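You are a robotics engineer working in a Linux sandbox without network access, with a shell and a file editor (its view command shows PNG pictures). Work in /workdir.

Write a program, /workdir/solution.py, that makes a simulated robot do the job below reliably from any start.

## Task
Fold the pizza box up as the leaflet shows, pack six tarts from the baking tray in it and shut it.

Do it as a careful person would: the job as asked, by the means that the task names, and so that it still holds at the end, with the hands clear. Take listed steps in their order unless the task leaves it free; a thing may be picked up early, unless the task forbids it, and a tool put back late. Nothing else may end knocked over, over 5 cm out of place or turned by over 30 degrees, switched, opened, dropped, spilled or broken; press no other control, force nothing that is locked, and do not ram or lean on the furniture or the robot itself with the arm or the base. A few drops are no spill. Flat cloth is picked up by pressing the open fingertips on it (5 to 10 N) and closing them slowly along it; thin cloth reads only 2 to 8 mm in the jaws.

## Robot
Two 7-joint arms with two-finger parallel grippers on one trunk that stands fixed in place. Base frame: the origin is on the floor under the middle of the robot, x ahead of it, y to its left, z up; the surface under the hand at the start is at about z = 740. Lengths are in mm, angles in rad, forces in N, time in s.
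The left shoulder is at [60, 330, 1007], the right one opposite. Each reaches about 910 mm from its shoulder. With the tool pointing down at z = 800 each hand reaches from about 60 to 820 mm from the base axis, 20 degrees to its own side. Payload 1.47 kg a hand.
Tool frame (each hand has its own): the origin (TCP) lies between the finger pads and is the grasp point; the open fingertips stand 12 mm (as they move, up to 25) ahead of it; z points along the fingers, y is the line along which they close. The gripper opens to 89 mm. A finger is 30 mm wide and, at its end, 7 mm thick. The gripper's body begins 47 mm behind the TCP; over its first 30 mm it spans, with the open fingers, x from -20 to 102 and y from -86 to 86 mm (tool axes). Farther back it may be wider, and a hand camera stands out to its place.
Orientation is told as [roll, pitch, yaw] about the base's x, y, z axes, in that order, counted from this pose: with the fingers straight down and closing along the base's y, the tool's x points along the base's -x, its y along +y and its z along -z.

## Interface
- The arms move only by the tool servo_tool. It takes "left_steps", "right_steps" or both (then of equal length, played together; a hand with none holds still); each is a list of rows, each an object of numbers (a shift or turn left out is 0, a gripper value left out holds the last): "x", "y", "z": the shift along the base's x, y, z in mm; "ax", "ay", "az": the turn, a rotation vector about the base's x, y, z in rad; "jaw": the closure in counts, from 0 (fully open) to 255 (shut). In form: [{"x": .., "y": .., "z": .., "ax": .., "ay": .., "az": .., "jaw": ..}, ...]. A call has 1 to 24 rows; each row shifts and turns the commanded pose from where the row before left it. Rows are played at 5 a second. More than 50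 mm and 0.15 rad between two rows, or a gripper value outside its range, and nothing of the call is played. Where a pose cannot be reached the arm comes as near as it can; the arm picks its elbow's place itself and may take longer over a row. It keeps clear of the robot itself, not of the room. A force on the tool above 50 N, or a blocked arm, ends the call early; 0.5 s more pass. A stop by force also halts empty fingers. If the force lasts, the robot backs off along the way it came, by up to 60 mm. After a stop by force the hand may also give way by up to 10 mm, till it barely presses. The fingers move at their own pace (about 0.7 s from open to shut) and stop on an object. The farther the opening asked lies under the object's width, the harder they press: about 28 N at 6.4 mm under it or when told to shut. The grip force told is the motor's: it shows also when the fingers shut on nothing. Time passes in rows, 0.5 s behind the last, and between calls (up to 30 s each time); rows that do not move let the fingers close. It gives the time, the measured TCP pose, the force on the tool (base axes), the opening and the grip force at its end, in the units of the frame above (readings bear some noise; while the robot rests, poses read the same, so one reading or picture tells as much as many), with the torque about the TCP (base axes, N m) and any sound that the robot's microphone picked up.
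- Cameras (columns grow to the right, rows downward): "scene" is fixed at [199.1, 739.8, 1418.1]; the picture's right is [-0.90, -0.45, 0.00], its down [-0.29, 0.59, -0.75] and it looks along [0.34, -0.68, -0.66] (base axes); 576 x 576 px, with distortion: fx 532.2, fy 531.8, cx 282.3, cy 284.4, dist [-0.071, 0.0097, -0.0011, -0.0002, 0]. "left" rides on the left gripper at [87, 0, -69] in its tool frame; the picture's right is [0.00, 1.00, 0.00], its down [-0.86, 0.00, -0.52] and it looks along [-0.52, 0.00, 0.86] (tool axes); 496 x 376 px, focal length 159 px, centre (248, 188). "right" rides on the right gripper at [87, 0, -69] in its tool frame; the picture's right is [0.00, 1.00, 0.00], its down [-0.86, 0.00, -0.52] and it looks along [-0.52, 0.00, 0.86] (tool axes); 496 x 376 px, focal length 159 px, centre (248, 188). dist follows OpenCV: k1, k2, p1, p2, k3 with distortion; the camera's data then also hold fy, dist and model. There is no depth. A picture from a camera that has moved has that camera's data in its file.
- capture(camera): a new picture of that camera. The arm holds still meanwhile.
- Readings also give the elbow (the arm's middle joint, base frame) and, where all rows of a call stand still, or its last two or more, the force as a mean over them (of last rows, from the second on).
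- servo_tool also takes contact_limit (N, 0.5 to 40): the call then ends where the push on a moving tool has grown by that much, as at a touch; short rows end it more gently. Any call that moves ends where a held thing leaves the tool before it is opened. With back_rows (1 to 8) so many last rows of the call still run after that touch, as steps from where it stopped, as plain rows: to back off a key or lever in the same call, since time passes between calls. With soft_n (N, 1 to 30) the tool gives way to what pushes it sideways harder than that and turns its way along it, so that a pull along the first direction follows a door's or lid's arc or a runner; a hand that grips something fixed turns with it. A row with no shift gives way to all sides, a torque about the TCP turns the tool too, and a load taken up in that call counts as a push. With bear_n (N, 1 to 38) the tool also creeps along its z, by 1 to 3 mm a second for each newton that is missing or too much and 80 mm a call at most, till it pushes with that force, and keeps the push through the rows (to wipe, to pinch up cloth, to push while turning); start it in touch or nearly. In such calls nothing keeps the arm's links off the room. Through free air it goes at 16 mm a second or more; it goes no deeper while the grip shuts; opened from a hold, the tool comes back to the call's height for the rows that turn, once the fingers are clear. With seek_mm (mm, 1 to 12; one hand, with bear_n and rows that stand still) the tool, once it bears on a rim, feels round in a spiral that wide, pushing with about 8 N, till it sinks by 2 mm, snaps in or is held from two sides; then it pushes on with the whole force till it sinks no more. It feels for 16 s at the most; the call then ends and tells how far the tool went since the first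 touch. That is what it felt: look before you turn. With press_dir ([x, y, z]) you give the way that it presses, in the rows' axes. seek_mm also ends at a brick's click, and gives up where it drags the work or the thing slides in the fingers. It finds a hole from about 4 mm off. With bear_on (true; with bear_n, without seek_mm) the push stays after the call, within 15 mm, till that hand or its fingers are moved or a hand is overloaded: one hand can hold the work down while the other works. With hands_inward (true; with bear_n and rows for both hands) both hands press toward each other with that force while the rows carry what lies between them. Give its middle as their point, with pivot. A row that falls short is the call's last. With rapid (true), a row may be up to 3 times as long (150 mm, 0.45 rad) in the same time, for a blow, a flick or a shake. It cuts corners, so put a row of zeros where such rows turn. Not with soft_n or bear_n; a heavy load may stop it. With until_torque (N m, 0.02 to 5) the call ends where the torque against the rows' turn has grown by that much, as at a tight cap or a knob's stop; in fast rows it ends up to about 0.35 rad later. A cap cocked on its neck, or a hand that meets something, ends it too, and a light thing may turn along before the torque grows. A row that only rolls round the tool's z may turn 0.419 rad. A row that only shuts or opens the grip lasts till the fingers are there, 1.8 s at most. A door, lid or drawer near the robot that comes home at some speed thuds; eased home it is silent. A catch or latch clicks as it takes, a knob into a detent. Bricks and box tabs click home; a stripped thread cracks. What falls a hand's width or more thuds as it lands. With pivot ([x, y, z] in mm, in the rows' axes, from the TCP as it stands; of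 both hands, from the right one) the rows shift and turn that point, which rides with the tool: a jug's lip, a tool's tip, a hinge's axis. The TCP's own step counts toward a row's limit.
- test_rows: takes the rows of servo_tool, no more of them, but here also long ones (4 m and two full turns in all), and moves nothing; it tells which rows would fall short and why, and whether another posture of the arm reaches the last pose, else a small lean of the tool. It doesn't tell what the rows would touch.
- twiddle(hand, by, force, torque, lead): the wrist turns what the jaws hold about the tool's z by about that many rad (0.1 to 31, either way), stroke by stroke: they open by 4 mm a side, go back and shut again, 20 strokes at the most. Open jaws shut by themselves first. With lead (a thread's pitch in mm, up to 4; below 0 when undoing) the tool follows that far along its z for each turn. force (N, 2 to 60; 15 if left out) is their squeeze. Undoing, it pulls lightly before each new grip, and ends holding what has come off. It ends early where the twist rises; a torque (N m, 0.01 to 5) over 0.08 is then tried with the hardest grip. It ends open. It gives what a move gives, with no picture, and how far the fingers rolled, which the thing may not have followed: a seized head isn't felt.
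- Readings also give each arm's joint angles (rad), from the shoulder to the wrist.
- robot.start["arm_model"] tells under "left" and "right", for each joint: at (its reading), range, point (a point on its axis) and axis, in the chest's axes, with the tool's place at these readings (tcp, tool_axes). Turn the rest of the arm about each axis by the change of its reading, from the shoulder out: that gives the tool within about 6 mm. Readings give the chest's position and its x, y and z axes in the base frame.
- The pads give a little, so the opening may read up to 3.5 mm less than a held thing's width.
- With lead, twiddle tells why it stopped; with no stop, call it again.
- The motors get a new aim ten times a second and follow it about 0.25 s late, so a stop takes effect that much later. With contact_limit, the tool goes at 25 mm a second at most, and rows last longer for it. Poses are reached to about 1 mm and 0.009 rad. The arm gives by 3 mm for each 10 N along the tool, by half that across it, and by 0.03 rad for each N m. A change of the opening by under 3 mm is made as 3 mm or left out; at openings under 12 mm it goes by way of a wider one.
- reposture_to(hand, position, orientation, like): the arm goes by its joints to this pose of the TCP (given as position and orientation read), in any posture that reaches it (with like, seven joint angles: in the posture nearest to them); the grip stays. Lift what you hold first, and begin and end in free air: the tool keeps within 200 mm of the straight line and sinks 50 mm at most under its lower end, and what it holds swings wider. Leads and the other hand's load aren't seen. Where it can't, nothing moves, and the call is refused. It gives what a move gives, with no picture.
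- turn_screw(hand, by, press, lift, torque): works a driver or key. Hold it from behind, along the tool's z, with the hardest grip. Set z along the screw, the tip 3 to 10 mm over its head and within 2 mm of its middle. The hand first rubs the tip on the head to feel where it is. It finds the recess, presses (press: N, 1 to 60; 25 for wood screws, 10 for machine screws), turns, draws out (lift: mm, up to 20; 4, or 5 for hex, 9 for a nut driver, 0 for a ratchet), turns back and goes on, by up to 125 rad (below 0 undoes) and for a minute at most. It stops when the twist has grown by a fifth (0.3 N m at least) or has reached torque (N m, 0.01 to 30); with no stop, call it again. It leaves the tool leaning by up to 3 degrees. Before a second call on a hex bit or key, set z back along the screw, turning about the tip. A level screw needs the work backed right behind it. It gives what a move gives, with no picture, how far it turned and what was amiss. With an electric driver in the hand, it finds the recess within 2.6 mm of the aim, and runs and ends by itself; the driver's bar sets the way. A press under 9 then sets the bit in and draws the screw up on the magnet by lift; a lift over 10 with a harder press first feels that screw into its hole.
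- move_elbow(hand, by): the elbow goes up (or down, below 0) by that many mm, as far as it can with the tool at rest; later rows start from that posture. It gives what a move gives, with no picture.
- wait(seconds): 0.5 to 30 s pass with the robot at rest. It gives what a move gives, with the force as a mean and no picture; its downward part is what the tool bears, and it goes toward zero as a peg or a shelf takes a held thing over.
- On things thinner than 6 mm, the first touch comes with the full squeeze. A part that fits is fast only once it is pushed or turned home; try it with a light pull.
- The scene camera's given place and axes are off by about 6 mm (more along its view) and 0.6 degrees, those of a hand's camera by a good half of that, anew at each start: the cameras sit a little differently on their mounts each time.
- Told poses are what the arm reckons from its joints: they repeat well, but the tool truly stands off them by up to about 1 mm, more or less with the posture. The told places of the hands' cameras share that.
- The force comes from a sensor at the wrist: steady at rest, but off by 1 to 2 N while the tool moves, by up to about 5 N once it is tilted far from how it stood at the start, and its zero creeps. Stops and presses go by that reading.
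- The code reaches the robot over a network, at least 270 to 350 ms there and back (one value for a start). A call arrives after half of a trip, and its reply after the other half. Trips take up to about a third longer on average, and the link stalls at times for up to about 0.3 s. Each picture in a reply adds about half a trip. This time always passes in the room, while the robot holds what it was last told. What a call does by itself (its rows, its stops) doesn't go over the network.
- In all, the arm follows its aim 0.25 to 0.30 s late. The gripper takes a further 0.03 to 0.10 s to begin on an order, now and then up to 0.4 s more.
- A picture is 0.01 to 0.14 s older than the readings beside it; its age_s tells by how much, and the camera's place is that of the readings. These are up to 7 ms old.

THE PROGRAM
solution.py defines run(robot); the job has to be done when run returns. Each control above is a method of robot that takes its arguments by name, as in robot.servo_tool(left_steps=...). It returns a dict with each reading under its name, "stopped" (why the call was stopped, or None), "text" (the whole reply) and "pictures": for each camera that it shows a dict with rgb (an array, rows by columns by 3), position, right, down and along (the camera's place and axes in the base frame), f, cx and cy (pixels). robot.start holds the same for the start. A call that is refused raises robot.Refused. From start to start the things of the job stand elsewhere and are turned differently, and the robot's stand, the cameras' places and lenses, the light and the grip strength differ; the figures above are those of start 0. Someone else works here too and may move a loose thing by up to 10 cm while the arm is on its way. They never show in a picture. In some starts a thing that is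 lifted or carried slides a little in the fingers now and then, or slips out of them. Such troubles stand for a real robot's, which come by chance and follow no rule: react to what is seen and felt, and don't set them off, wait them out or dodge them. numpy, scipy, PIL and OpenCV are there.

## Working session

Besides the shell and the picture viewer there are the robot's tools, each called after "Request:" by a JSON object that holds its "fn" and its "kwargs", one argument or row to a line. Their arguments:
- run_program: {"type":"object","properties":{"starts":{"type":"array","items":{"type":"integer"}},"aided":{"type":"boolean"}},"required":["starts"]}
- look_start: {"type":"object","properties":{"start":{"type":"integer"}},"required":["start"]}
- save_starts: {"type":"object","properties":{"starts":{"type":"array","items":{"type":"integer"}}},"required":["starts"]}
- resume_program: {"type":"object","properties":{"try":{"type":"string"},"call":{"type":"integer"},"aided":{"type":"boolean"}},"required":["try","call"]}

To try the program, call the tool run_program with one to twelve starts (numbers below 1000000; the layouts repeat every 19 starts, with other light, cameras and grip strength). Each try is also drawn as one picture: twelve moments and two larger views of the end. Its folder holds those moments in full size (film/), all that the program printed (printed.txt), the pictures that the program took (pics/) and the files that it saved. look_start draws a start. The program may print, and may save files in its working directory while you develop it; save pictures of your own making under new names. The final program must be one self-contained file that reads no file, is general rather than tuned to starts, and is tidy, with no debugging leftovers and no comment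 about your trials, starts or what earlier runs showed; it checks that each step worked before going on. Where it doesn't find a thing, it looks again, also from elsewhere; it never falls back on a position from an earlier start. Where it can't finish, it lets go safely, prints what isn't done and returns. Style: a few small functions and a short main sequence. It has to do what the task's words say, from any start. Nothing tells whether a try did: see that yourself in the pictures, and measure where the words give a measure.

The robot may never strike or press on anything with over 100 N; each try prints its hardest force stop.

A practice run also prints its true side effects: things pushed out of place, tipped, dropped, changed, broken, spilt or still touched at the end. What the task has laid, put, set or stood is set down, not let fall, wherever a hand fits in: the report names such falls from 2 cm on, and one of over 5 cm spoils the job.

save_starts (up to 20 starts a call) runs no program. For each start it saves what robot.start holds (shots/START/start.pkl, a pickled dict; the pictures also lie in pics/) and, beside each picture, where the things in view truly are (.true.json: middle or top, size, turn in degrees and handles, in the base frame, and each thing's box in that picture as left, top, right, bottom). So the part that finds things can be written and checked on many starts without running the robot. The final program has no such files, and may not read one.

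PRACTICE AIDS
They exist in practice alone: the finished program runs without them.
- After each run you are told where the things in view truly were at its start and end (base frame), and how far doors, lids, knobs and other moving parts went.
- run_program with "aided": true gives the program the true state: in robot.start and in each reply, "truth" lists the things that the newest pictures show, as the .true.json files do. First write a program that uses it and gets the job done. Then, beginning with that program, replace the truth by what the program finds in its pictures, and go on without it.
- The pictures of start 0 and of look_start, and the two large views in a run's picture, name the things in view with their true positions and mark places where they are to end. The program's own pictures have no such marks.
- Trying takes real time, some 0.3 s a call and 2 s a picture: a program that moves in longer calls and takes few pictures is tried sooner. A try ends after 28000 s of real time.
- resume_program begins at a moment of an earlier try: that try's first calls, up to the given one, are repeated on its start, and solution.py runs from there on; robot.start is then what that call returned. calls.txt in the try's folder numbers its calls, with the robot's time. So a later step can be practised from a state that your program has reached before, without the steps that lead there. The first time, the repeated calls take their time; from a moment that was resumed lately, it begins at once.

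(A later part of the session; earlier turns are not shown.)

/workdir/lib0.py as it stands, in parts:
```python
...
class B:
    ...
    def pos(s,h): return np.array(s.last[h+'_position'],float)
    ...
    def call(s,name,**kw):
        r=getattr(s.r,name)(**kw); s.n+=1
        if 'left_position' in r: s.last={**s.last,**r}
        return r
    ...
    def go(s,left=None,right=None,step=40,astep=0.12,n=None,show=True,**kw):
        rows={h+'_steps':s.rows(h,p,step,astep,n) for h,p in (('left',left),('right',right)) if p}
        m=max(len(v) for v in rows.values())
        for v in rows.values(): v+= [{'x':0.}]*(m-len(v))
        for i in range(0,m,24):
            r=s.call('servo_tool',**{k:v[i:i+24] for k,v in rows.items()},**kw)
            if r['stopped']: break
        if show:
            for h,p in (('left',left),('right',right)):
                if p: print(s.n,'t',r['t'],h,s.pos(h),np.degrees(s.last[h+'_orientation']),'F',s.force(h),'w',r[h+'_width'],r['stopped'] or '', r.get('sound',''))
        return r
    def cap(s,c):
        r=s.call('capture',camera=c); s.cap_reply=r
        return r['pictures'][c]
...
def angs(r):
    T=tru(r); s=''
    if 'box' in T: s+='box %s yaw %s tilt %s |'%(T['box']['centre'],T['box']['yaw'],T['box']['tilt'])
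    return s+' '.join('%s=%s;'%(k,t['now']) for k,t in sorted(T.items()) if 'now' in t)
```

Request:
{"fn": "run_program", "kwargs": {
  "starts": [0],
  "aided": true
}}

```text
start 0: the program ran to its end; ended at 14 s after 9 calls; force stops 0; side effects: pizza box is still touched; picture: runs/003_start0/film.png
truly, at the start (base frame, mm): pizza box middle [590.0, 131.0, 741.0], turned 0.0 degrees; tart middle [659.0, -205.0, 754.0], turned 14.0 degrees; pizza box inside top [590.0, 132.0, 743.0], turned 0.0 degrees; tart middle [661.0, -122.0, 754.0], turned -43.0 degrees; tart middle [493.0, -118.0, 754.0], turned 89.0 degrees; tart middle [577.0, -120.0, 754.0], turned -157.0 degrees; tart middle [491.0, -201.0, 754.0], turned 146.0 degrees; tart middle [575.0, -203.0, 754.0], turned -100.0 degrees; pizza box left side middle [471.0, 130.0, 741.0], turned to 0.0 degrees (shut 90.0, open 0.0); baking tray middle [576.0, -162.0, 744.0], turned 89.0 degrees; pizza box left front ear middle [472.0, 3.0, 741.0], turned to -0.0 degrees (shut 90.0, open 0.0); pizza box left back ear middle [471.0, 254.0, 741.0], turned to 0.0 degrees (shut 90.0, open 0.0); rinse arm middle [655.0, -360.0, 762.0], turned 0.0 degrees; wash nozzle middle [545.0, -515.0, 764.0], turned -90.0 degrees; wash arm middle [655.0, -435.0, 764.0], turned 0.0 degrees; pizza box front wall middle [591.0, 6.0, 741.0], turned to -0.0 degrees (shut 90.0, open 0.0)
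truly, at the end (base frame, mm): pizza box middle [590.0, 131.0, 741.0], turned 0.0 degrees; tart middle [659.0, -205.0, 754.0], turned 14.0 degrees; pizza box inside top [590.0, 133.0, 743.0], turned 0.0 degrees; tart middle [661.0, -122.0, 754.0], turned -43.0 degrees; tart middle [577.0, -120.0, 754.0], turned -157.0 degrees; pizza box left side middle [471.0, 131.0, 742.0], turned to 0.0 degrees (shut 90.0, open 0.0); pizza box right side middle [710.0, 132.0, 742.0], turned to 0.0 degrees (shut 90.0, open 0.0); pizza box left back ear middle [471.0, 255.0, 742.0], turned to 0.0 degrees (shut 90.0, open 0.0); pizza box front wall middle [591.0, 7.0, 742.0], turned to 0.0 degrees (shut 90.0, open 0.0); pizza box right front ear middle [710.0, 5.0, 742.0], turned to 0.0 degrees (shut 90.0, open 0.0); pizza box wall top middle [591.0, -19.0, 742.0], turned to -0.0 degrees (shut 90.0, open 0.0); pizza box back wall middle [590.0, 256.0, 741.0], turned to 0.0 degrees (shut 90.0, open 0.0); pizza box inner wall middle [591.0, -44.0, 742.0], turned to -0.0 degrees (shut 90.0, open 0.0); pizza box right back ear middle [709.0, 255.0, 742.0], turned to 0.0 degrees (shut 90.0, open 0.0); pizza box left front ear middle [472.0, 4.0, 742.0], turned to 0.0 degrees (shut 90.0, open 0.0); pizza box left lid wing middle [480.0, 377.0, 742.0], turned to 0.0 degrees (shut 90.0, open 0.0)
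truly, parts that move: pizza box left side turns from 90 (shut) to 0 (open) degrees: 0 at the start, 0 to 0 on the way, 0 at the end; pizza box left front ear turns from 90 (shut) to 0 (open) degrees: -0 at the start, -0 to -0 on the way, 0 at the end; pizza box left back ear turns from 90 (shut) to 0 (open) degrees: 0 at the start, 0 to 0 on the way, 0 at the end; pizza box front wall turns from 90 (shut) to 0 (open) degrees: -0 at the start, -0 to -0 on the way, 0 at the end; pizza box inner wall turns from 90 (shut) to 0 (open) degrees: 0 at the start, 0 to 0 on the way, -0 at the end; pizza box wall top turns from 90 (shut) to 0 (open) degrees: 0 at the start, 0 to 0 on the way, -0 at the end; pizza box left lid wing turns from 90 (shut) to 0 (open) degrees: 0 at the start, 0 to 0 on the way, 0 at the end; pizza box right side turns from 90 (shut) to 0 (open) degrees: 0 at the start, 0 to 0 on the way, 0 at the end
 on the row's line, as far along as the tool got 
t: 11.4
left_position: [429.8, 179.7, 764.1]
left_orientation: [0.002, 0.004, 0.002]
left_wrist_force: [-0.2, 0.0, 0.6]
left_wrist_torque: [0.03, 0.0, 0.0]
left_width: 0.0
left_gripper_force: 20.1
left_joint angles: [0.648, 0.188, -0.248, 2.506, 0.103, 0.457, -2.829]
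left_elbow: [152.0, 277.1, 1285.1]
right_position: [629.3, 109.7, 766.3]
right_orientation: [0.618, 0.0, 0.002]
right_wrist_force: [0.3, -0.2, 2.1]
right_wrist_torque: [0.05, -0.02, 0.03]
right_width: 0.0
right_gripper_force: 22.8
right_joint angles: [3.054, -1.248, -2.192, 1.365, -0.524, 0.595, -2.482]
right_elbow: [350.0, -313.1, 1071.0]
left joints allow a turn about the tool's z of: [0.349, -6.283]
chest position: [-0.1, 0.1, 1007.0]
chest axes: [[1.0, 0.0, 0.0], [0.0, 1.0, 0.0], [0.0, 0.0, 1.0]]
stopped in row 8 (left hand): the force on the tool changed by as much as was asked; the commanded pose now lies on the row's line, as far along as the tool got
6 t 12.8 left [429.9 179.7 764.1] [0.1 0.2 0.1] F [-0.1  0.   0.3] w 0.0  
t: 12.8
left_position: [429.9, 179.7, 764.1]
left_orientation: [0.002, 0.004, 0.002]
left_wrist_force: [-0.1, 0.0, 0.3]
left_mean force: [-0.08, -0.01, 0.31]
left_wrist_torque: [0.01, -0.01, 0.0]
left_width: 0.0
left_gripper_force: 20.0
left_joint angles: [0.648, 0.188, -0.248, 2.506, 0.103, 0.457, -2.829]
left_elbow: [152.0, 277.1, 1285.1]
right_position: [629.4, 109.7, 766.3]
right_orientation: [0.616, 0.0, 0.002]
right_wrist_force: [-0.5, -0.7, 1.4]
right_mean force: [-0.35, -0.42, 1.48]
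right_wrist_torque: [0.05, 0.01, 0.05]
right_width: 0.0
right_gripper_force: 23.0
right_joint angles: [3.054, -1.248, -2.192, 1.365, -0.522, 0.595, -2.482]
right_elbow: [350.0, -313.1, 1071.0]
left joints allow a turn about the tool's z of: [0.349, -6.283]
chest position: [-0.1, 0.1, 1007.0]
chest axes: [[1.0, 0.0, 0.0], [0.0, 1.0, 0.0], [0.0, 0.0, 1.0]]
box [590.0, 131.0, 741.0] yaw 0.0 tilt 0 |back wall=0.0; front wall=0.0; inner wall=-0.0; left back ear=0.0; left side=0.0; right front ear=0.0; right side=0.0; wall top=-0.0;
box [590.0, 131.0, 741.0] yaw 0.0 tilt 0 |back wall=0.0; front wall=0.0; inner wall=-0.0; left back ear=0.0; left side=0.0; right front ear=0.0; right side=0.0; wall top=-0.0;
box [590.0, 131.0, 741.0] yaw 0.0 tilt 0 |back wall=0.0; front wall=0.0; inner wall=-0.0; left back ear=0.0; left front ear=0.0; left lid wing=0.0; left side=0.0; right back ear=0.0; right front ear=0.0; right side=0.0; wall top=-0.0;
```

```bash
cd /workdir; head -8 runs/003_start0/printed.txt | cut -c1-400; grep -n "stopped" runs/003_start0/printed.txt | cut -c1-300; python3 -c "
from geo import *
D='runs/003_start0/pics/'
import glob
f=sorted(glob.glob(D+'*.png'));print(f)
ims=[cv2.resize(cv2.imread(x),(760,576) if 'scene' not in x else (576,576),interpolation=cv2.INTER_CUBIC) for x in f[3:]]
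cv2.imwrite('tmp/a.png',np.hstack(ims))
"
```

```text
1 t 2.1 left [399.8 200.2 900.2] [0.1 0.1 0.1] F [0.2 0.1 0. ] w 0.0  
1 t 2.1 right [561.  -99.6 950.9] [34.9  0.3  0.3] F [ 0.  -0.6  0.5] w 0.0  
dict_keys([]) box [590.0, 131.0, 741.0] yaw 0.0 tilt 0 |front wall=-0.0; inner wall=0.0; left back ear=0.0; left front ear=-0.0; left lid wing=0.0; left side=0.0; wall top=0.0; <class 'list'>
2 t 4.4 right [629.6 108.2 784.2] [35.   0.3  0.1] F [ 0.3 -0.6  0.5] w 0.0  
3 t 7.3 right [630.4 110.2 766.4] [35.4 -0.1  0. ] F [0.4 0.1 1.9] w 0.0 stopped in row 11 (right hand): the force on the tool changed by as much as was asked; the commanded pose now lies on the row's line, as far along as the tool got 
t: 7.3
left_position: [399.9, 200.1, 900.1]
left_orientation: [0.002, 0.002, 0.002]
5:3 t 7.3 right [630.4 110.2 766.4] [35.4 -0.1  0. ] F [0.4 0.1 1.9] w 0.0 stopped in row 11 (right hand): the force on the tool changed by as much as was asked; the commanded pose now lies on the row's line, as far along as the tool got 
26:stopped in row 11 (right hand): the force on the tool changed by as much as was asked; the commanded pose now lies on the row's line, as far along as the tool got
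28:5 t 11.4 left [429.8 179.7 764.1] [0.1 0.2 0.1] F [-0.2  0.   0.6] w 0.0 stopped in row 8 (left hand): the force on the tool changed by as much as was asked; the commanded pose now lies on the row's line, as far along as the tool got 
49:stopped in row 8 (left hand): the force on the tool changed by as much as was asked; the commanded pose now lies on the row's line, as far along as the tool got
['runs/003_start0/pics/000_left.png', 'runs/003_start0/pics/000_right.png', 'runs/003_start0/pics/000_scene.png', 'runs/003_start0/pics/009_left.png', 'runs/003_start0/pics/010_scene.png', 'runs/003_start0/pics/011_right.png']
```

View /workdir/tmp/a.png

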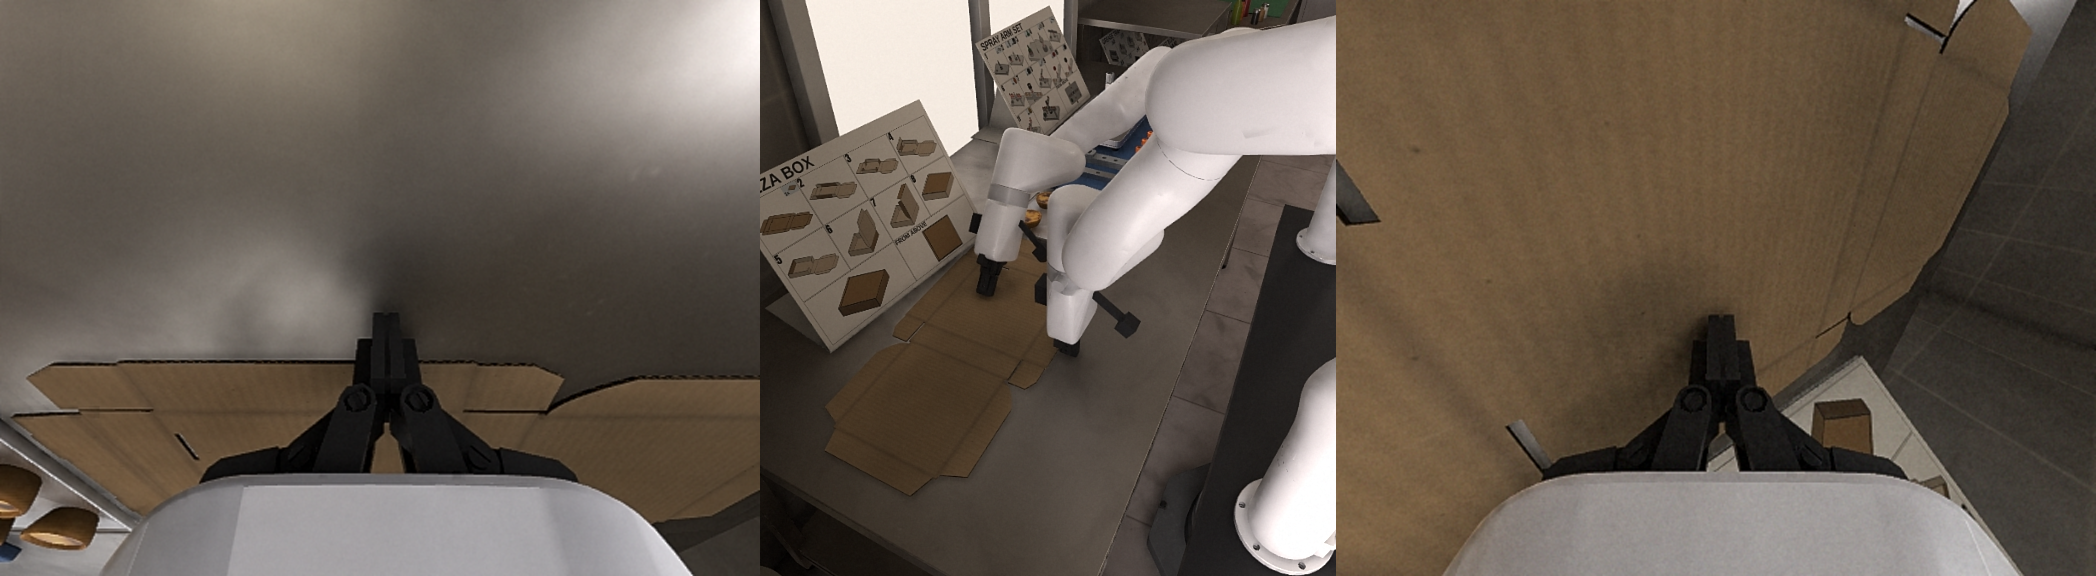

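```bash
cd /workdir; cat >> lib0.py <<'E'
_print=print
_LOG=open('log.txt','w')
def print(*a): _print(*a,file=_LOG); _LOG.flush()
E
sed -i "s/r\['stopped'\] or ''/(r['stopped'] or '')[:70]/" lib0.py
cat > exp/e3.py <<'E'
def run(robot):
    b=B(robot)
    r=b.go(right=[(b.pos('right')+[0,0,-4],None)],n=4)
    r=b.go(left=[([431,180,765],None)])
    for i in range(4):
        r=b.go(left=[(b.pos('left')+[1.5,0,0],None)],n=2); print(angs(r))
    x0=b.pos('left')[0]
    for th in (5,10,20,30,45,60):
        t=np.radians(th)
        r=b.go(left=[([x0+45.5*(1-np.cos(t)),180,765+45.5*np.sin(t)-th/10],None)],n=3); print(th,angs(r))
        if th in (10,45): b.cap('left'); print(angs(b.cap_reply))
    z=b.pos('left')[2]
    for x in (465,480,490,500,510):
        r=b.go(left=[([x,180,790],None)],n=3); print(x,angs(r))
        r=b.go(left=[([440,180,790],None)],n=3); print(x,angs(r))
    b.cap('left'); print(angs(b.cap_reply))
    r=b.call('wait',seconds=10); print(angs(r))
    b.cap('scene'); print(angs(b.cap_reply))
E
cat lib0.py exp/e3.py > solution.py
```

```text
(no output)
```

Request:
{"fn": "resume_program", "kwargs": {
  "try": "003_start0",
  "call": 9,
  "aided": true
}}

```text
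start 0: the program ran to its end; ended at 57 s after 27 calls; force stops 0; side effects: pizza box is still touched; picture: runs/004_start0/film.png
truly, at the start (base frame, mm): pizza box middle [590.0, 131.0, 741.0], turned 0.0 degrees; tart middle [659.0, -205.0, 754.0], turned 14.0 degrees; pizza box inside top [590.0, 132.0, 743.0], turned 0.0 degrees; tart middle [661.0, -122.0, 754.0], turned -43.0 degrees; tart middle [493.0, -118.0, 754.0], turned 89.0 degrees; tart middle [577.0, -120.0, 754.0], turned -157.0 degrees; tart middle [491.0, -201.0, 754.0], turned 146.0 degrees; tart middle [575.0, -203.0, 754.0], turned -100.0 degrees; pizza box left side middle [471.0, 130.0, 741.0], turned to 0.0 degrees (shut 90.0, open 0.0); baking tray middle [576.0, -162.0, 744.0], turned 89.0 degrees; pizza box left front ear middle [472.0, 3.0, 741.0], turned to -0.0 degrees (shut 90.0, open 0.0); pizza box left back ear middle [471.0, 254.0, 741.0], turned to 0.0 degrees (shut 90.0, open 0.0); rinse arm middle [655.0, -360.0, 762.0], turned 0.0 degrees; wash nozzle middle [545.0, -515.0, 764.0], turned -90.0 degrees; wash arm middle [655.0, -435.0, 764.0], turned 0.0 degrees; pizza box front wall middle [591.0, 6.0, 741.0], turned to -0.0 degrees (shut 90.0, open 0.0)
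truly, at the end (base frame, mm): pizza box middle [593.0, 132.0, 741.0], turned 0.0 degrees; tart middle [659.0, -205.0, 754.0], turned 14.0 degrees; pizza box inside top [593.0, 133.0, 743.0], turned 0.0 degrees; tart middle [661.0, -122.0, 754.0], turned -43.0 degrees; tart middle [577.0, -120.0, 754.0], turned -157.0 degrees; pizza box left side middle [474.0, 132.0, 742.0], turned to 1.3 degrees (shut 90.0, open 0.0); pizza box right side middle [713.0, 132.0, 742.0], turned to 0.0 degrees (shut 90.0, open 0.0); pizza box left back ear middle [475.0, 255.0, 742.0], turned to 0.0 degrees (shut 90.0, open 0.0); pizza box front wall middle [593.0, 7.0, 741.0], turned to 0.0 degrees (shut 90.0, open 0.0); pizza box right front ear middle [712.0, 5.0, 742.0], turned to -0.0 degrees (shut 90.0, open 0.0); pizza box wall top middle [593.0, -18.0, 742.0], turned to -0.0 degrees (shut 90.0, open 0.0); pizza box back wall middle [594.0, 256.0, 741.0], turned to 0.0 degrees (shut 90.0, open 0.0); pizza box inner wall middle [593.0, -44.0, 742.0], turned to -0.0 degrees (shut 90.0, open 0.0); pizza box right back ear middle [712.0, 255.0, 742.0], turned to 0.0 degrees (shut 90.0, open 0.0); pizza box left front ear middle [474.0, 5.0, 742.0], turned to 0.0 degrees (shut 90.0, open 0.0); pizza box left lid wing middle [484.0, 378.0, 742.0], turned to 0.0 degrees (shut 90.0, open 0.0)
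truly, parts that move: pizza box left side turns from 90 (shut) to 0 (open) degrees: 0 at the start, 0 to 1.4 on the way, 1.3 at the end; pizza box left front ear turns from 90 (shut) to 0 (open) degrees: -0 at the start, -0 to -0 on the way, 0 at the end; pizza box left back ear turns from 90 (shut) to 0 (open) degrees: 0 at the start, 0 to 0 on the way, 0 at the end; pizza box front wall turns from 90 (shut) to 0 (open) degrees: -0 at the start, -0 to -0 on the way, 0 at the end; pizza box inner wall turns from 90 (shut) to 0 (open) degrees: 0 at the start, 0 to 0 on the way, -0 at the end; pizza box wall top turns from 90 (shut) to 0 (open) degrees: 0 at the start, 0 to 0 on the way, -0 at the end; pizza box left lid wing turns from 90 (shut) to 0 (open) degrees: 0 at the start, 0 to 0 on the way, 0 at the end; pizza box right side turns from 90 (shut) to 0 (open) degrees: 0 at the start, 0 to 0 on the way, 0 at the end
```

```bash
cd /workdir; ls runs; d=$(ls -d runs/* | tail -1); ls $d; cat $d/log.txt | sed 's/[a-z ]*=-\?0.0;//g'
```

```text
002_start0
003_start0
004_start0
calls.txt
film
film.png
log.txt
pics
printed.txt
solution.py
1 t 15.8 right [629.6 109.8 765.8] [35.5 -0.1  0.1] F [-2.  -1.8  6.1] w 0.0  
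2 t 16.8 left [430.7 180.  765.3] [0.1 0.1 0.1] F [ 0.1 -0.2  0. ] w 0.0  
3 t 18.0 left [432.7 179.7 765.5] [0.1 0.1 0.1] F [0.2 0.  0. ] w 0.0  
box [591.0, 132.0, 741.0] yaw 0.0 tilt 0 |
4 t 19.3 left [434.3 179.6 764.5] [0.1 0.2 0.1] F [-0.5  0.1 -0.4] w 0.0  
box [591.0, 132.0, 741.0] yaw 0.0 tilt 0 |
5 t 20.5 left [435.  179.9 764.5] [0.1 0.2 0.1] F [-2.9  0.8  1.5] w 0.0  
box [591.0, 132.0, 741.0] yaw 0.0 tilt 0 |
6 t 21.8 left [436.7 180.  764.8] [0.2 0.3 0.1] F [-3.   0.6  0.8] w 0.0  
box [593.0, 132.0, 741.0] yaw 0.0 tilt 0 |
7 t 23.2 left [437.3 180.5 767.5] [0.2 0.4 0.1] F [-2.7  0.6 -0.8] w 0.0  
5 box [594.0, 132.0, 741.0] yaw 0.0 tilt 0 | left side=1.4;
8 t 24.6 left [437.5 179.2 773.1] [0.1 0.1 0.1] F [ 0.   0.4 -0.1] w 0.0  
10 box [594.0, 132.0, 741.0] yaw 0.0 tilt 0 | left side=1.4;
box [594.0, 132.0, 741.0] yaw 0.0 tilt 0 | left side=1.4;
10 t 26.5 left [439.2 180.4 778.7] [0.1 0.2 0.1] F [ 0.3  0.3 -0.2] w 0.0  
20 box [594.0, 132.0, 741.0] yaw 0.0 tilt 0 | left side=1.4;
11 t 27.9 left [443.9 180.3 784. ] [0.1 0.1 0.1] F [ 0.1  0.2 -0.1] w 0.0  
30 box [594.0, 132.0, 741.0] yaw 0.0 tilt 0 | left side=1.4;
12 t 29.4 left [449.6 179.9 793. ] [0.1 0.1 0.1] F [0.2 0.3 0. ] w 0.0  
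45 box [594.0, 132.0, 741.0] yaw 0.0 tilt 0 | left side=1.4;
box [594.0, 132.0, 741.0] yaw 0.0 tilt 0 | left side=1.4;
14 t 31.2 left [459.5 179.8 798.2] [0.1 0.1 0.1] F [0.1 0.  0.1] w 0.0  
60 box [594.0, 132.0, 741.0] yaw 0.0 tilt 0 | left side=1.4;
15 t 32.6 left [464.4 179.8 790.1] [0.1 0.2 0.1] F [0.3 0.3 0.2] w 0.0  
465 box [594.0, 132.0, 741.0] yaw 0.0 tilt 0 | left side=1.4;
16 t 34.1 left [440.  180.4 790.3] [0.1 0.1 0. ] F [0.3 0.2 0.1] w 0.0  
465 box [594.0, 132.0, 741.0] yaw 0.0 tilt 0 | left side=1.4;
17 t 35.5 left [480.4 180.2 790.2] [0.1 0.2 0.1] F [0.2 0.4 0.1] w 0.0  
480 box [594.0, 132.0, 741.0] yaw 0.0 tilt 0 | left side=1.4;
18 t 37.0 left [439.2 179.7 789.6] [0.1 0.1 0.1] F [0.2 0.3 0. ] w 0.0  
480 box [594.0, 132.0, 741.0] yaw 0.0 tilt 0 | left side=1.4;
19 t 38.4 left [490.5 180.6 790.2] [0.1 0.2 0.1] F [0.4 0.4 0.3] w 0.0  
490 box [594.0, 132.0, 741.0] yaw 0.0 tilt 0 | left side=1.4;
20 t 39.8 left [440.1 179.  789.7] [0.1 0.1 0.1] F [0.3 0.1 0.3] w 0.0  
490 box [594.0, 132.0, 741.0] yaw 0.0 tilt 0 | left side=1.4;
21 t 41.3 left [499.5 180.7 789.5] [0.1 0.3 0.1] F [0.1 0.2 0.3] w 0.0  
500 box [593.0, 132.0, 741.0] yaw 0.0 tilt 0 | left side=1.4;
22 t 42.7 left [440.4 179.9 790.6] [0.1 0.1 0. ] F [ 0.1  0.3 -0.1] w 0.0  
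500 box [593.0, 132.0, 741.0] yaw 0.0 tilt 0 | left side=1.4;
23 t 44.1 left [509.8 179.7 789.6] [0.1 0.3 0.1] F [ 0.2  0.3 -0.1] w 0.0  
510 box [593.0, 132.0, 741.0] yaw 0.0 tilt 0 | left side=1.4;
24 t 45.7 left [440.  179.6 790.7] [0.1 0.1 0. ] F [0.3 0.2 0.4] w 0.0  
510 box [593.0, 132.0, 741.0] yaw 0.0 tilt 0 | left side=1.4;
box [593.0, 132.0, 741.0] yaw 0.0 tilt 0 | left side=1.4;
box [593.0, 132.0, 741.0] yaw 0.0 tilt 0 | left side=1.3;
box [593.0, 132.0, 741.0] yaw 0.0 tilt 0 | left side=1.3;
```

```bash
cd /workdir; cat > lib0.py <<'E'
import numpy as np, cv2, time
from scipy.spatial.transform import Rotation as Rot
np.set_printoptions(precision=1,suppress=True,linewidth=200)
_LOG=open('log.txt','w'); _print=print
def print(*a): _print(*a,file=_LOG); _LOG.flush()
R0=np.diag([-1.,1,-1])
def rpy(r=0,p=0,y=0): return Rot.from_euler('xyz',[r,p,y],degrees=True).as_matrix()@R0
SHORT={'left side':'LS','right side':'RS','left front ear':'LF','right front ear':'RF','left back ear':'LB','right back ear':'RB','front wall':'FW','wall top':'WT','inner wall':'IW','back wall':'BW','lid':'LID','left lid wing':'LW','right lid wing':'RW','lid flap':'FL','':'box'}
def tru(r):
    return {SHORT.get(t['name'][10:],t['name'][10:]):t for t in r.get('truth',[]) if 'pizza' in t['name']}
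def angs(r):
    T=tru(r); s=''
    if 'box' in T: s+='box %d %d %d y%d t%d |'%(*T['box']['centre'],T['box']['yaw'],T['box']['tilt'])
    return s+' '.join('%s=%g'%(k,t['now']) for k,t in sorted(T.items()) if 'now' in t and abs(t['now'])>0.3)
class B:
    def __init__(s,robot):
        s.r=robot; s.last=robot.start; s.n=0; s.cmd={}
        for h in ('left','right'): s.sync(h)
    def sync(s,h): s.cmd[h]=(s.pos(h),s.rot(h))
    def pos(s,h): return np.array(s.last[h+'_position'],float)
    def rot(s,h): return Rot.from_euler('xyz',s.last[h+'_orientation']).as_matrix()@R0
    def force(s,h): return np.array(s.last[h+'_wrist_force'],float)
    def call(s,name,**kw):
        r=getattr(s.r,name)(**kw); s.n+=1
        if 'left_position' in r: s.last={**s.last,**r}
        return r
    def rows(s,h,path,step=40,astep=0.12,n=None):
        p,R=s.cmd[h]; out=[]
        for w in path:
            q=p if w[0] is None else np.array(w[0],float); Q=R if w[1] is None else w[1]
            rv=Rot.from_matrix(Q@R.T).as_rotvec()
            k=n or max(1,int(np.ceil(max(np.linalg.norm(q-p)/step,np.linalg.norm(rv)/astep))))
            for i in range(k):
                row=dict(zip(['x','y','z','ax','ay','az'],[float(v) for v in np.r_[(q-p)/k,rv/k]]))
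                if len(w)>2 and w[2] is not None: row['jaw']=w[2]
                out.append(row)
            p,R=q,Q
        s.cmd[h]=(p,R)
        return out
    def go(s,left=None,right=None,step=40,astep=0.12,n=None,show=True,**kw):
        hands=[h for h,p in (('left',left),('right',right)) if p]
        rows={h+'_steps':s.rows(h,p,step,astep,n) for h,p in (('left',left),('right',right)) if p}
        m=max(len(v) for v in rows.values())
        for v in rows.values(): v+= [{'x':0.}]*(m-len(v))
        for i in range(0,m,24):
            r=s.call('servo_tool',**{k:v[i:i+24] for k,v in rows.items()},**kw)
            if r['stopped']: break
        for h in hands:
            if r['stopped'] or 'bear_n' in kw or 'soft_n' in kw: s.sync(h)
            if show: print(s.n,h[0],s.pos(h),'e',s.pos(h)-s.cmd[h][0],'F',s.force(h),'w',r[h+'_width'],(r['stopped'] or '')[:70], r.get('sound',''),angs(r))
        return r
    def rel(s,h,d,**kw): return s.go(**{h:[(s.cmd[h][0]+d,None)]},**kw)
    def cap(s,c):
        r=s.call('capture',camera=c); s.cap_reply=r
        print(s.n,'cap',c,angs(r))
        return r['pictures'][c]
E
cat > exp/e3.py <<'E'
def run(robot):
    b=B(robot)
    r=b.go(right=[(None,None)],n=4,bear_n=25,bear_on=True,press_dir=[0,0,-1]); print(r['text'])
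    r=b.go(left=[([431,180,765],None)])
    for i in range(10):
        r=b.rel('left',[1.,0,0],n=2)
        if b.force('left')[0]<-8: break
    x0=b.cmd['left'][0][0]
    for th in (3,6,10,15,20,30,45,60):
        t=np.radians(th)
        r=b.go(left=[([x0+45.5*(1-np.cos(t)),180,765+45.5*np.sin(t)-th/10],None)],n=3)
    print(b.force('right'))
    for x in (465,480,490,500,510):
        r=b.go(left=[([x,180,790],None)],n=3)
        r=b.go(left=[([440,180,790],None)],n=3)
    b.cap('left')
    r=b.call('wait',seconds=10); print(angs(r))
E
cat lib0.py exp/e3.py > solution.py
cat > lg <<'E'
#!/bin/bash
d=$(ls -d /workdir/runs/* | tail -1); echo $d; cat $d/log.txt; tail -20 $d/printed.txt
E
chmod +x lg
```

```text
(no output)
```

Request:
{"fn": "resume_program", "kwargs": {
  "try": "003_start0",
  "call": 9,
  "aided": true
}}

```text
start 0: the program ran to its end; ended at 68 s after 32 calls; force stops 0; side effects: pizza box is still touched; picture: runs/005_start0/film.png
truly, at the start (base frame, mm): pizza box middle [590.0, 131.0, 741.0], turned 0.0 degrees; tart middle [659.0, -205.0, 754.0], turned 14.0 degrees; pizza box inside top [590.0, 132.0, 743.0], turned 0.0 degrees; tart middle [661.0, -122.0, 754.0], turned -43.0 degrees; tart middle [493.0, -118.0, 754.0], turned 89.0 degrees; tart middle [577.0, -120.0, 754.0], turned -157.0 degrees; tart middle [491.0, -201.0, 754.0], turned 146.0 degrees; tart middle [575.0, -203.0, 754.0], turned -100.0 degrees; pizza box left side middle [471.0, 130.0, 741.0], turned to 0.0 degrees (shut 90.0, open 0.0); baking tray middle [576.0, -162.0, 744.0], turned 89.0 degrees; pizza box left front ear middle [472.0, 3.0, 741.0], turned to -0.0 degrees (shut 90.0, open 0.0); pizza box left back ear middle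 [471.0, 254.0, 741.0], turned to 0.0 degrees (shut 90.0, open 0.0); rinse arm middle [655.0, -360.0, 762.0], turned 0.0 degrees; wash nozzle middle [545.0, -515.0, 764.0], turned -90.0 degrees; wash arm middle [655.0, -435.0, 764.0], turned 0.0 degrees; pizza box front wall middle [591.0, 6.0, 741.0], turned to -0.0 degrees (shut 90.0, open 0.0)
truly, at the end (base frame, mm): pizza box middle [595.0, 134.0, 741.0], turned 0.0 degrees; tart middle [659.0, -205.0, 754.0], turned 14.0 degrees; pizza box inside top [595.0, 136.0, 743.0], turned 0.0 degrees; tart middle [661.0, -122.0, 754.0], turned -43.0 degrees; tart middle [577.0, -120.0, 754.0], turned -157.0 degrees; pizza box left side middle [475.0, 134.0, 742.0], turned to 0.6 degrees (shut 90.0, open 0.0); pizza box right side middle [714.0, 134.0, 741.0], turned to 0.1 degrees (shut 90.0, open 0.0); pizza box left back ear middle [475.0, 257.0, 742.0], turned to 0.0 degrees (shut 90.0, open 0.0); pizza box front wall middle [595.0, 10.0, 742.0], turned to 0.0 degrees (shut 90.0, open 0.0); pizza box right front ear middle [714.0, 8.0, 742.0], turned to 0.0 degrees (shut 90.0, open 0.0); pizza box wall top middle [595.0, -16.0, 742.0], turned to -0.0 degrees (shut 90.0, open 0.0); pizza box back wall middle [594.0, 258.0, 741.0], turned to 0.0 degrees (shut 90.0, open 0.0); pizza box inner wall middle [595.0, -41.0, 742.0], turned to -0.0 degrees (shut 90.0, open 0.0); pizza box right back ear middle [713.0, 258.0, 742.0], turned to 0.0 degrees (shut 90.0, open 0.0); pizza box left front ear middle [476.0, 7.0, 742.0], turned to 0.0 degrees (shut 90.0, open 0.0); pizza box left lid wing middle [484.0, 380.0, 742.0], turned to 0.0 degrees (shut 90.0, open 0.0)
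truly, parts that move: pizza box left side turns from 90 (shut) to 0 (open) degrees: 0 at the start, 0 to 4.4 on the way, 0.6 at the end; pizza box left front ear turns from 90 (shut) to 0 (open) degrees: -0 at the start, -0 to -0 on the way, 0 at the end; pizza box left back ear turns from 90 (shut) to 0 (open) degrees: 0 at the start, 0 to 0 on the way, 0 at the end; pizza box front wall turns from 90 (shut) to 0 (open) degrees: -0 at the start, -0 to -0 on the way, 0 at the end; pizza box right side turns from 90 (shut) to 0 (open) degrees: 0 at the start, 0 to 0.1 on the way, 0.1 at the end; pizza box right front ear turns from 90 (shut) to 0 (open) degrees: 0 at the start, 0 to 0 on the way, 0 at the end; pizza box wall top turns from 90 (shut) to 0 (open) degrees: -0 at the start, -0 to -0 on the way, -0 at the end; pizza box back wall turns from 90 (shut) to 0 (open) degrees: 0 at the start, 0 to 0.1 on the way, 0 at the end
```

```bash
cd /workdir; ./lg
```

```text
/workdir/runs/005_start0
1 r [631.  110.9 764.6] e [0. 0. 0.] F [-6.5 -6.  22.6] w 0.0   box 592 133 741 y0 t0 |
t: 15.8
left_position: [429.5, 179.4, 764.2]
left_orientation: [0.002, 0.002, 0.002]
left_wrist_force: [-0.1, -0.1, 0.1]
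left_mean force: [0.05, -0.05, 0.08]
left_wrist_torque: [0.01, -0.01, 0.0]
left_width: 0.0
left_gripper_force: 19.9
left_joint angles: [0.648, 0.19, -0.248, 2.506, 0.103, 0.457, -2.829]
left_elbow: [152.0, 277.1, 1285.1]
right_position: [631.0, 110.9, 764.6]
right_orientation: [0.63, -0.01, 0.002]
right_wrist_force: [-6.5, -6.0, 22.6]
right_mean force: [-4.61, -4.31, 15.21]
right_still pressing with: 25
right_wrist_torque: [0.01, 0.13, 0.08]
right_width: 0.0
right_gripper_force: 22.8
right_joint angles: [3.051, -1.264, -2.185, 1.36, -0.532, 0.585, -2.491]
right_elbow: [351.1, -313.1, 1067.1]
right joints allow a turn about the tool's z of: [5.411, -0.698]
chest position: [-0.6, -0.1, 1007.0]
chest axes: [[1.0, 0.0, 0.0006], [0.0, 1.0, 0.0002], [-0.0006, -0.0002, 1.0]]
2 l [430.6 180.  765. ] e [-0.4  0.   0. ] F [0.  0.1 0.1] w 0.0   box 593 133 741 y0 t0 |
3 l [432.  179.8 764.7] e [ 0.  -0.2 -0.3] F [0.2 0.2 0.2] w 0.0   box 593 133 741 y0 t0 |
4 l [432.4 180.2 765. ] e [-0.6  0.2  0. ] F [0.1 0.1 0.3] w 0.0   box 593 133 741 y0 t0 |
5 l [433.8 179.7 764.6] e [-0.2 -0.3 -0.4] F [0.1 0.2 0.1] w 0.0   box 593 133 741 y0 t0 |
6 l [434.3 180.1 764.9] e [-0.7  0.1 -0.1] F [0.  0.1 0. ] w 0.0   box 593 133 741 y0 t0 |
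7 l [435.6 179.7 764.5] e [-0.4 -0.3 -0.5] F [-0.1  0.1  0.1] w 0.0   box 593 133 741 y0 t0 |
8 l [436.1 180.  764.9] e [-0.9  0.  -0.1] F [-0.2  0.4 -0.1] w 0.0   box 593 133 741 y0 t0 |
9 l [436.4 180.4 764.1] e [-1.6  0.4 -0.9] F [-2.2  1.4  0.2] w 0.0   box 593 133 741 y0 t0 |
10 l [436.8 180.6 764.1] e [-2.2  0.6 -0.9] F [-3.6  0.9  0.9] w 0.0   box 593 133 741 y0 t0 |
11 l [437.2 180.1 764.4] e [-2.8  0.1 -0.6] F [-5.6  1.5  2.3] w 0.0   box 594 134 741 y0 t0 |
12 l [437.3 180.2 764.4] e [-3.7  0.2 -0.6] F [-6.3  1.7  2.9] w 0.0   box 594 134 741 y0 t0 |
13 l [437.6 180.7 765. ] e [-3.5  0.7 -2.1] F [-4.7  1.1 -0.8] w 0.0   box 594 134 741 y0 t0 |LS=0.8
14 l [437.9 180.7 766.9] e [-3.3  0.7 -2.3] F [-4.2  0.9 -1.5] w 0.0   box 594 134 741 y0 t0 |LS=3
15 l [438.3 180.8 769.2] e [-3.4  0.8 -2.7] F [-4.5  0.6 -1.5] w 0.0   box 594 134 741 y0 t0 |LS=4.4
16 l [442.2 180.1 774.6] e [-0.4  0.1 -0.7] F [ 0.3  0.4 -0.2] w 0.0   box 595 134 741 y0 t0 |LS=0.7
17 l [443.4 179.9 778.6] e [-0.3 -0.1  0. ] F [0.1 0.6 0.1] w 0.0   box 595 134 741 y0 t0 |LS=0.7
18 l [447.  179.8 784.2] e [-0.1 -0.2 -0.5] F [0.2 0.4 0.1] w 0.0   box 595 134 741 y0 t0 |LS=0.7
19 l [454.3 180.3 791.6] e [-0.   0.3 -1.1] F [ 0.1  0.1 -0.1] w 0.0   box 595 134 741 y0 t0 |LS=0.7
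20 l [463.3 180.4 798. ] e [-0.4  0.4 -0.4] F [0.  0.2 0.2] w 0.0   box 595 134 741 y0 t0 |LS=0.7
[-2.7 -3.  23.8]
21 l [464.1 179.9 789.7] e [-0.9 -0.1 -0.3] F [0.  0.5 0.3] w 0.0   box 595 134 741 y0 t0 |LS=0.7
22 l [440.1 180.3 789.9] e [ 0.1  0.3 -0.1] F [ 0.2  0.1 -0.1] w 0.0   box 595 134 741 y0 t0 |LS=0.7
23 l [480.1 180.  789.5] e [ 0.1  0.  -0.5] F [-0.1  0.2  0.2] w 0.0   box 595 134 741 y0 t0 |LS=0.7
24 l [439.7 180.3 790. ] e [-0.3  0.3  0. ] F [0.  0.5 0.1] w 0.0   box 595 134 741 y0 t0 |LS=0.7
25 l [490.  179.9 789.8] e [ 0.  -0.1 -0.2] F [0.2 0.3 0.2] w 0.0   box 595 134 741 y0 t0 |LS=0.6
26 l [440.3 180.4 789.8] e [ 0.3  0.4 -0.2] F [0.5 0.4 0.1] w 0.0   box 595 134 741 y0 t0 |LS=0.6
27 l [500.1 180.3 789.5] e [ 0.1  0.3 -0.5] F [0.2 0.3 0. ] w 0.0   box 595 134 741 y0 t0 |LS=0.6
28 l [440.  179.4 790. ] e [ 0.  -0.6  0. ] F [0.1 0.2 0.2] w 0.0   box 595 134 741 y0 t0 |LS=0.6
29 l [510.6 179.8 789.6] e [ 0.6 -0.2 -0.4] F [0.4 0.3 0.1] w 0.0   box 595 134 741 y0 t0 |LS=0.6
30 l [439.9 180.2 789.7] e [-0.1  0.2 -0.3] F [0.2 0.1 0. ] w 0.0   box 595 134 741 y0 t0 |LS=0.6
31 cap left box 595 134 741 y0 t0 |LS=0.6
box 595 134 741 y0 t0 |LS=0.6
```

```bash
cd /workdir; cat >> lib0.py <<'E'
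def tipz(w): return 12+np.sqrt(55**2-(w/2-9)**2)-42.04-0.1
def tcp(point,R,local): return np.array(point,float)-R@np.array(local,float)
def Ry(d): return Rot.from_euler('y',d,degrees=True).as_matrix()
def Rx(d): return Rot.from_euler('x',d,degrees=True).as_matrix()
def Rz(d): return Rot.from_euler('z',d,degrees=True).as_matrix()
E
cat > exp/e3.py <<'E'
def run(robot):
    b=B(robot)
    b.rel('left',[-30,0,40]); b.rel('right',[0,0,10]); b.go(right=[([640,70,776],rpy(45,0,0))])
    r=b.go(right=[(None,None)],n=4,bear_n=30,bear_on=True,press_dir=[0,0,-1])
    R=Ry(-8)@rpy(0,0,90); loc=[0,44.35,tipz(88.7)]
    print(R)
    y=200
    r=b.go(left=[(tcp([440,y,770],R,loc),R,0)])
    r=b.go(left=[(tcp([440,y,735],R,loc),R,0)],step=2,contact_limit=3)
    p=b.pos('left')+b.rot('left')@loc; print('tip',p)
    z0=p[2]+0.5
    r=b.go(left=[(tcp([447,y,z0],R,loc),R,0)])
    for i in range(10):
        r=b.rel('left',[1.5,0,0],n=2)
        if b.force('left')[0]<-7: break
    x0=(b.cmd['left'][0]+R@loc)[0]
    for th in (3,6,10,15,20,30,45,60):
        t=np.radians(th)
        r=b.go(left=[(tcp([x0+45.5*(1-np.cos(t)),y,z0+45.5*np.sin(t)-th/10],R,loc),None)],n=2)
    print(b.force('right'))
    b.cap('left'); b.cap('scene')
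E
cat lib0.py exp/e3.py > solution.py
```

```text
(no output)
```

Request:
{"fn": "resume_program", "kwargs": {
  "try": "003_start0",
  "call": 9,
  "aided": true
}}

```text
start 0: the program ran to its end; ended at 53 s after 27 calls; force stops 0; side effects: pizza box is still touched; picture: runs/006_start0/film.png
truly, at the start (base frame, mm): pizza box middle [590.0, 131.0, 741.0], turned 0.0 degrees; tart middle [659.0, -205.0, 754.0], turned 14.0 degrees; pizza box inside top [590.0, 132.0, 743.0], turned 0.0 degrees; tart middle [661.0, -122.0, 754.0], turned -43.0 degrees; tart middle [493.0, -118.0, 754.0], turned 89.0 degrees; tart middle [577.0, -120.0, 754.0], turned -157.0 degrees; tart middle [491.0, -201.0, 754.0], turned 146.0 degrees; tart middle [575.0, -203.0, 754.0], turned -100.0 degrees; pizza box left side middle [471.0, 130.0, 741.0], turned to 0.0 degrees (shut 90.0, open 0.0); baking tray middle [576.0, -162.0, 744.0], turned 89.0 degrees; pizza box left front ear middle [472.0, 3.0, 741.0], turned to -0.0 degrees (shut 90.0, open 0.0); pizza box left back ear middle [471.0, 254.0, 741.0], turned to 0.0 degrees (shut 90.0, open 0.0); rinse arm middle [655.0, -360.0, 762.0], turned 0.0 degrees; wash nozzle middle [545.0, -515.0, 764.0], turned -90.0 degrees; wash arm middle [655.0, -435.0, 764.0], turned 0.0 degrees; pizza box front wall middle [591.0, 6.0, 741.0], turned to -0.0 degrees (shut 90.0, open 0.0)
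truly, at the end (base frame, mm): pizza box middle [594.0, 133.0, 741.0], turned 0.0 degrees; pizza box inside top [594.0, 135.0, 743.0], turned 0.0 degrees; tart middle [493.0, -118.0, 754.0], turned 89.0 degrees; tart middle [491.0, -201.0, 754.0], turned 146.0 degrees; pizza box front wall middle [595.0, 9.0, 741.0], turned to 0.0 degrees (shut 90.0, open 0.0); pizza box left back ear middle [474.0, 256.0, 742.0], turned to 0.1 degrees (shut 90.0, open 0.0); pizza box right side middle [713.0, 134.0, 742.0], turned to 0.1 degrees (shut 90.0, open 0.0); pizza box right front ear middle [714.0, 8.0, 742.0], turned to 0.0 degrees (shut 90.0, open 0.0); pizza box left side middle [475.0, 133.0, 741.0], turned to 0.0 degrees (shut 90.0, open 0.0); pizza box back wall middle [593.0, 258.0, 741.0], turned to 0.0 degrees (shut 90.0, open 0.0); pizza box wall top middle [595.0, -17.0, 742.0], turned to -0.0 degrees (shut 90.0, open 0.0); pizza box inner wall middle [595.0, -42.0, 742.0], turned to -0.0 degrees (shut 90.0, open 0.0); pizza box left front ear middle [476.0, 6.0, 742.0], turned to 0.0 degrees (shut 90.0, open 0.0); pizza box left lid wing middle [482.0, 379.0, 742.0], turned to 0.0 degrees (shut 90.0, open 0.0); pizza box lid middle [592.0, 377.0, 742.0], turned to -0.0 degrees (shut 90.0, open 0.0); pizza box right back ear middle [712.0, 258.0, 742.0], turned to 0.0 degrees (shut 90.0, open 0.0)
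truly, parts that move: pizza box left side turns from 90 (shut) to 0 (open) degrees: 0 at the start, 0 to 0 on the way, 0 at the end; pizza box left front ear turns from 90 (shut) to 0 (open) degrees: -0 at the start, -0 to 0.1 on the way, 0 at the end; pizza box left back ear turns from 90 (shut) to 0 (open) degrees: 0 at the start, 0 to 0.1 on the way, 0.1 at the end; pizza box front wall turns from 90 (shut) to 0 (open) degrees: -0 at the start, -0 to -0 on the way, 0 at the end; pizza box right side turns from 90 (shut) to 0 (open) degrees: 0 at the start, 0 to 0.1 on the way, 0.1 at the end; pizza box right front ear turns from 90 (shut) to 0 (open) degrees: 0 at the start, 0 to 0 on the way, 0 at the end; pizza box wall top turns from 90 (shut) to 0 (open) degrees: -0 at the start, -0 to -0 on the way, -0 at the end; pizza box back wall turns from 90 (shut) to 0 (open) degrees: 0 at the start, 0 to 0 on the way, 0 at the end
```

```bash
cd /workdir; ./lg
```

```text
/workdir/runs/006_start0
1 l [399.5 179.8 804.4] e [-0.3  0.2  0.4] F [ 0.3  0.1 -0.1] w 0.0   box 590 131 741 y0 t0 |
2 r [629.2 109.7 775.3] e [ 0.   0.3 -1.1] F [ 0.  -0.4  0.2] w 0.0   box 590 131 741 y0 t0 |
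3 r [639.6  70.6 775.3] e [-0.4  0.6 -0.7] F [-0.3  0.   0.5] w 0.0   box 590 131 741 y0 t0 |
4 r [641.3  71.4 764.2] e [0. 0. 0.] F [-4.6 -3.1 17.7] w 0.0   box 592 132 741 y0 t0 |
[[-0.  -1.   0.1]
 [-1.   0.   0. ]
 [-0.  -0.1 -1. ]]
5 l [482.1 200.4 788.5] e [-0.1  0.4  0.4] F [0.3 0.3 0.2] w 88.7   box 593 133 741 y0 t0 |
6 l [482.3 200.9 758.6] e [0. 0. 0.] F [0.5 0.3 0.7] w 88.7 stopped in row 18 (left hand): the force on the tool changed by as muc  box 593 133 741 y0 t0 |
tip [440.  200.9 740.6]
7 l [488.6 199.7 759. ] e [-0.6 -0.3 -0.2] F [0.3 0.  0.2] w 88.7   box 593 133 741 y0 t0 |
8 l [490.5 199.3 759.6] e [-0.2 -0.7  0.4] F [0.  0.2 0.2] w 88.7   box 593 133 741 y0 t0 |
9 l [492.6 199.5 759.1] e [ 0.4 -0.5 -0.1] F [0.1 0.1 0.2] w 88.7   box 593 133 741 y0 t0 |
10 l [494.2 199.5 759.5] e [ 0.5 -0.5  0.3] F [-1.   0.   1.5] w 88.7   box 593 133 741 y0 t0 |
11 l [495.1 199.5 760.1] e [-0.1 -0.5  0.9] F [-2.1  0.   4.3] w 88.7   box 593 133 741 y0 t0 |
12 l [495.4 199.5 760.1] e [-1.3 -0.5  0.9] F [-3.5  0.4  5.6] w 88.7   box 593 133 741 y0 t0 |
13 l [497.6 199.7 760.5] e [-0.6 -0.3  1.3] F [-3.4  0.   5.3] w 88.7   box 593 133 741 y0 t0 |
14 l [499.6 199.8 760.5] e [-0.1 -0.2  1.3] F [-3.6  0.4  6.9] w 88.7   box 593 133 741 y0 t0 |
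15 l [501.3 199.7 760.5] e [ 0.1 -0.3  1.3] F [-3.  -0.2  5.3] w 88.7   box 593 133 741 y0 t0 |
16 l [502.1 199.9 760.4] e [-0.6 -0.1  1.2] F [-4.   0.2  7. ] w 89.3   box 593 133 741 y0 t0 |
17 l [504.4 200.1 760.7] e [0.2 0.1 1.5] F [-3.9 -0.1  6.6] w 88.7   box 594 133 741 y0 t0 |
18 l [504.9 200.1 761.1] e [ 0.6  0.1 -0.2] F [-1.5  0.2  2.8] w 88.7   box 594 133 741 y0 t0 |
19 l [506.1 199.8 762.5] e [ 1.6 -0.2 -0.8] F [-0.1  0.2 -0.1] w 88.7   box 594 133 741 y0 t0 |
20 l [506.2 200.  765.3] e [ 1.3  0.  -0.8] F [0.  0.1 0.2] w 88.7   box 594 133 741 y0 t0 |
21 l [507.  199.8 769.2] e [ 1.2 -0.2 -0.2] F [0.1 0.  0.6] w 88.7   box 594 133 741 y0 t0 |
22 l [508.1 199.3 771.9] e [ 1.1 -0.7 -0.8] F [ 0.1 -0.2  0.1] w 88.7   box 594 133 741 y0 t0 |
23 l [511.8 199.3 778.1] e [ 1.5 -0.7 -0.8] F [0.3 0.2 0. ] w 88.7   box 594 133 741 y0 t0 |
24 l [518.8 199.5 786.3] e [ 1.2 -0.5 -0.5] F [0.1 0.  0. ] w 88.7   box 594 133 741 y0 t0 |
25 l [528.  200.  792.4] e [ 1.   0.  -0.2] F [0.2 0.3 0.1] w 88.7   box 594 133 741 y0 t0 |
[-5.4 -3.4 28. ]
26 cap left box 594 133 741 y0 t0 |
27 cap scene box 594 133 741 y0 t0 |
```

```bash
cd /workdir; cat > exp/e4.py <<'E'
def run(robot):
    b=B(robot)
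    b.go(left=[([380,200,900],rpy(0,0,0),0)])
    for kind,t in [('r',0),('r',3),('r',8),('r',15),('r',30),('r',45),('r',60),('p',10),('p',30),('p',-10),('p',-30)]:
        R=rpy(-t,0,0) if kind=='r' else rpy(3,t,0)
        loc=min(([x,y,tipz(88.7)] for x in (-15,15) for y in (-51.4,51.4)),key=lambda l:(R@l)[2])
        b.go(left=[(tcp([340,200,760],R,loc),R,0)],show=False)
        b.go(left=[(tcp([340,200,746],R,loc),R,0)],show=False)
        b.go(left=[(tcp([340,200,730],R,loc),R,0)],step=1,contact_limit=2,show=False)
        p=b.pos('left')+b.rot('left')@loc; print(kind,t,loc,'tip',p,b.force('left'),np.degrees(b.last['left_orientation']))
        b.rel('left',[0,0,30],show=False)
    b.go(right=[([480,-60,950],rpy(0,0,0),0)])
    b.go(left=[([400,130,900],rpy(-80,0,0),0)])
    for y in (60,20,-10,-30):
        b.go(left=[([400,y,900+(60-y)*0.3],None,0)])
        b.cap('right')
E
cat lib0.py exp/e4.py > solution.py
```

```text
(no output)
```

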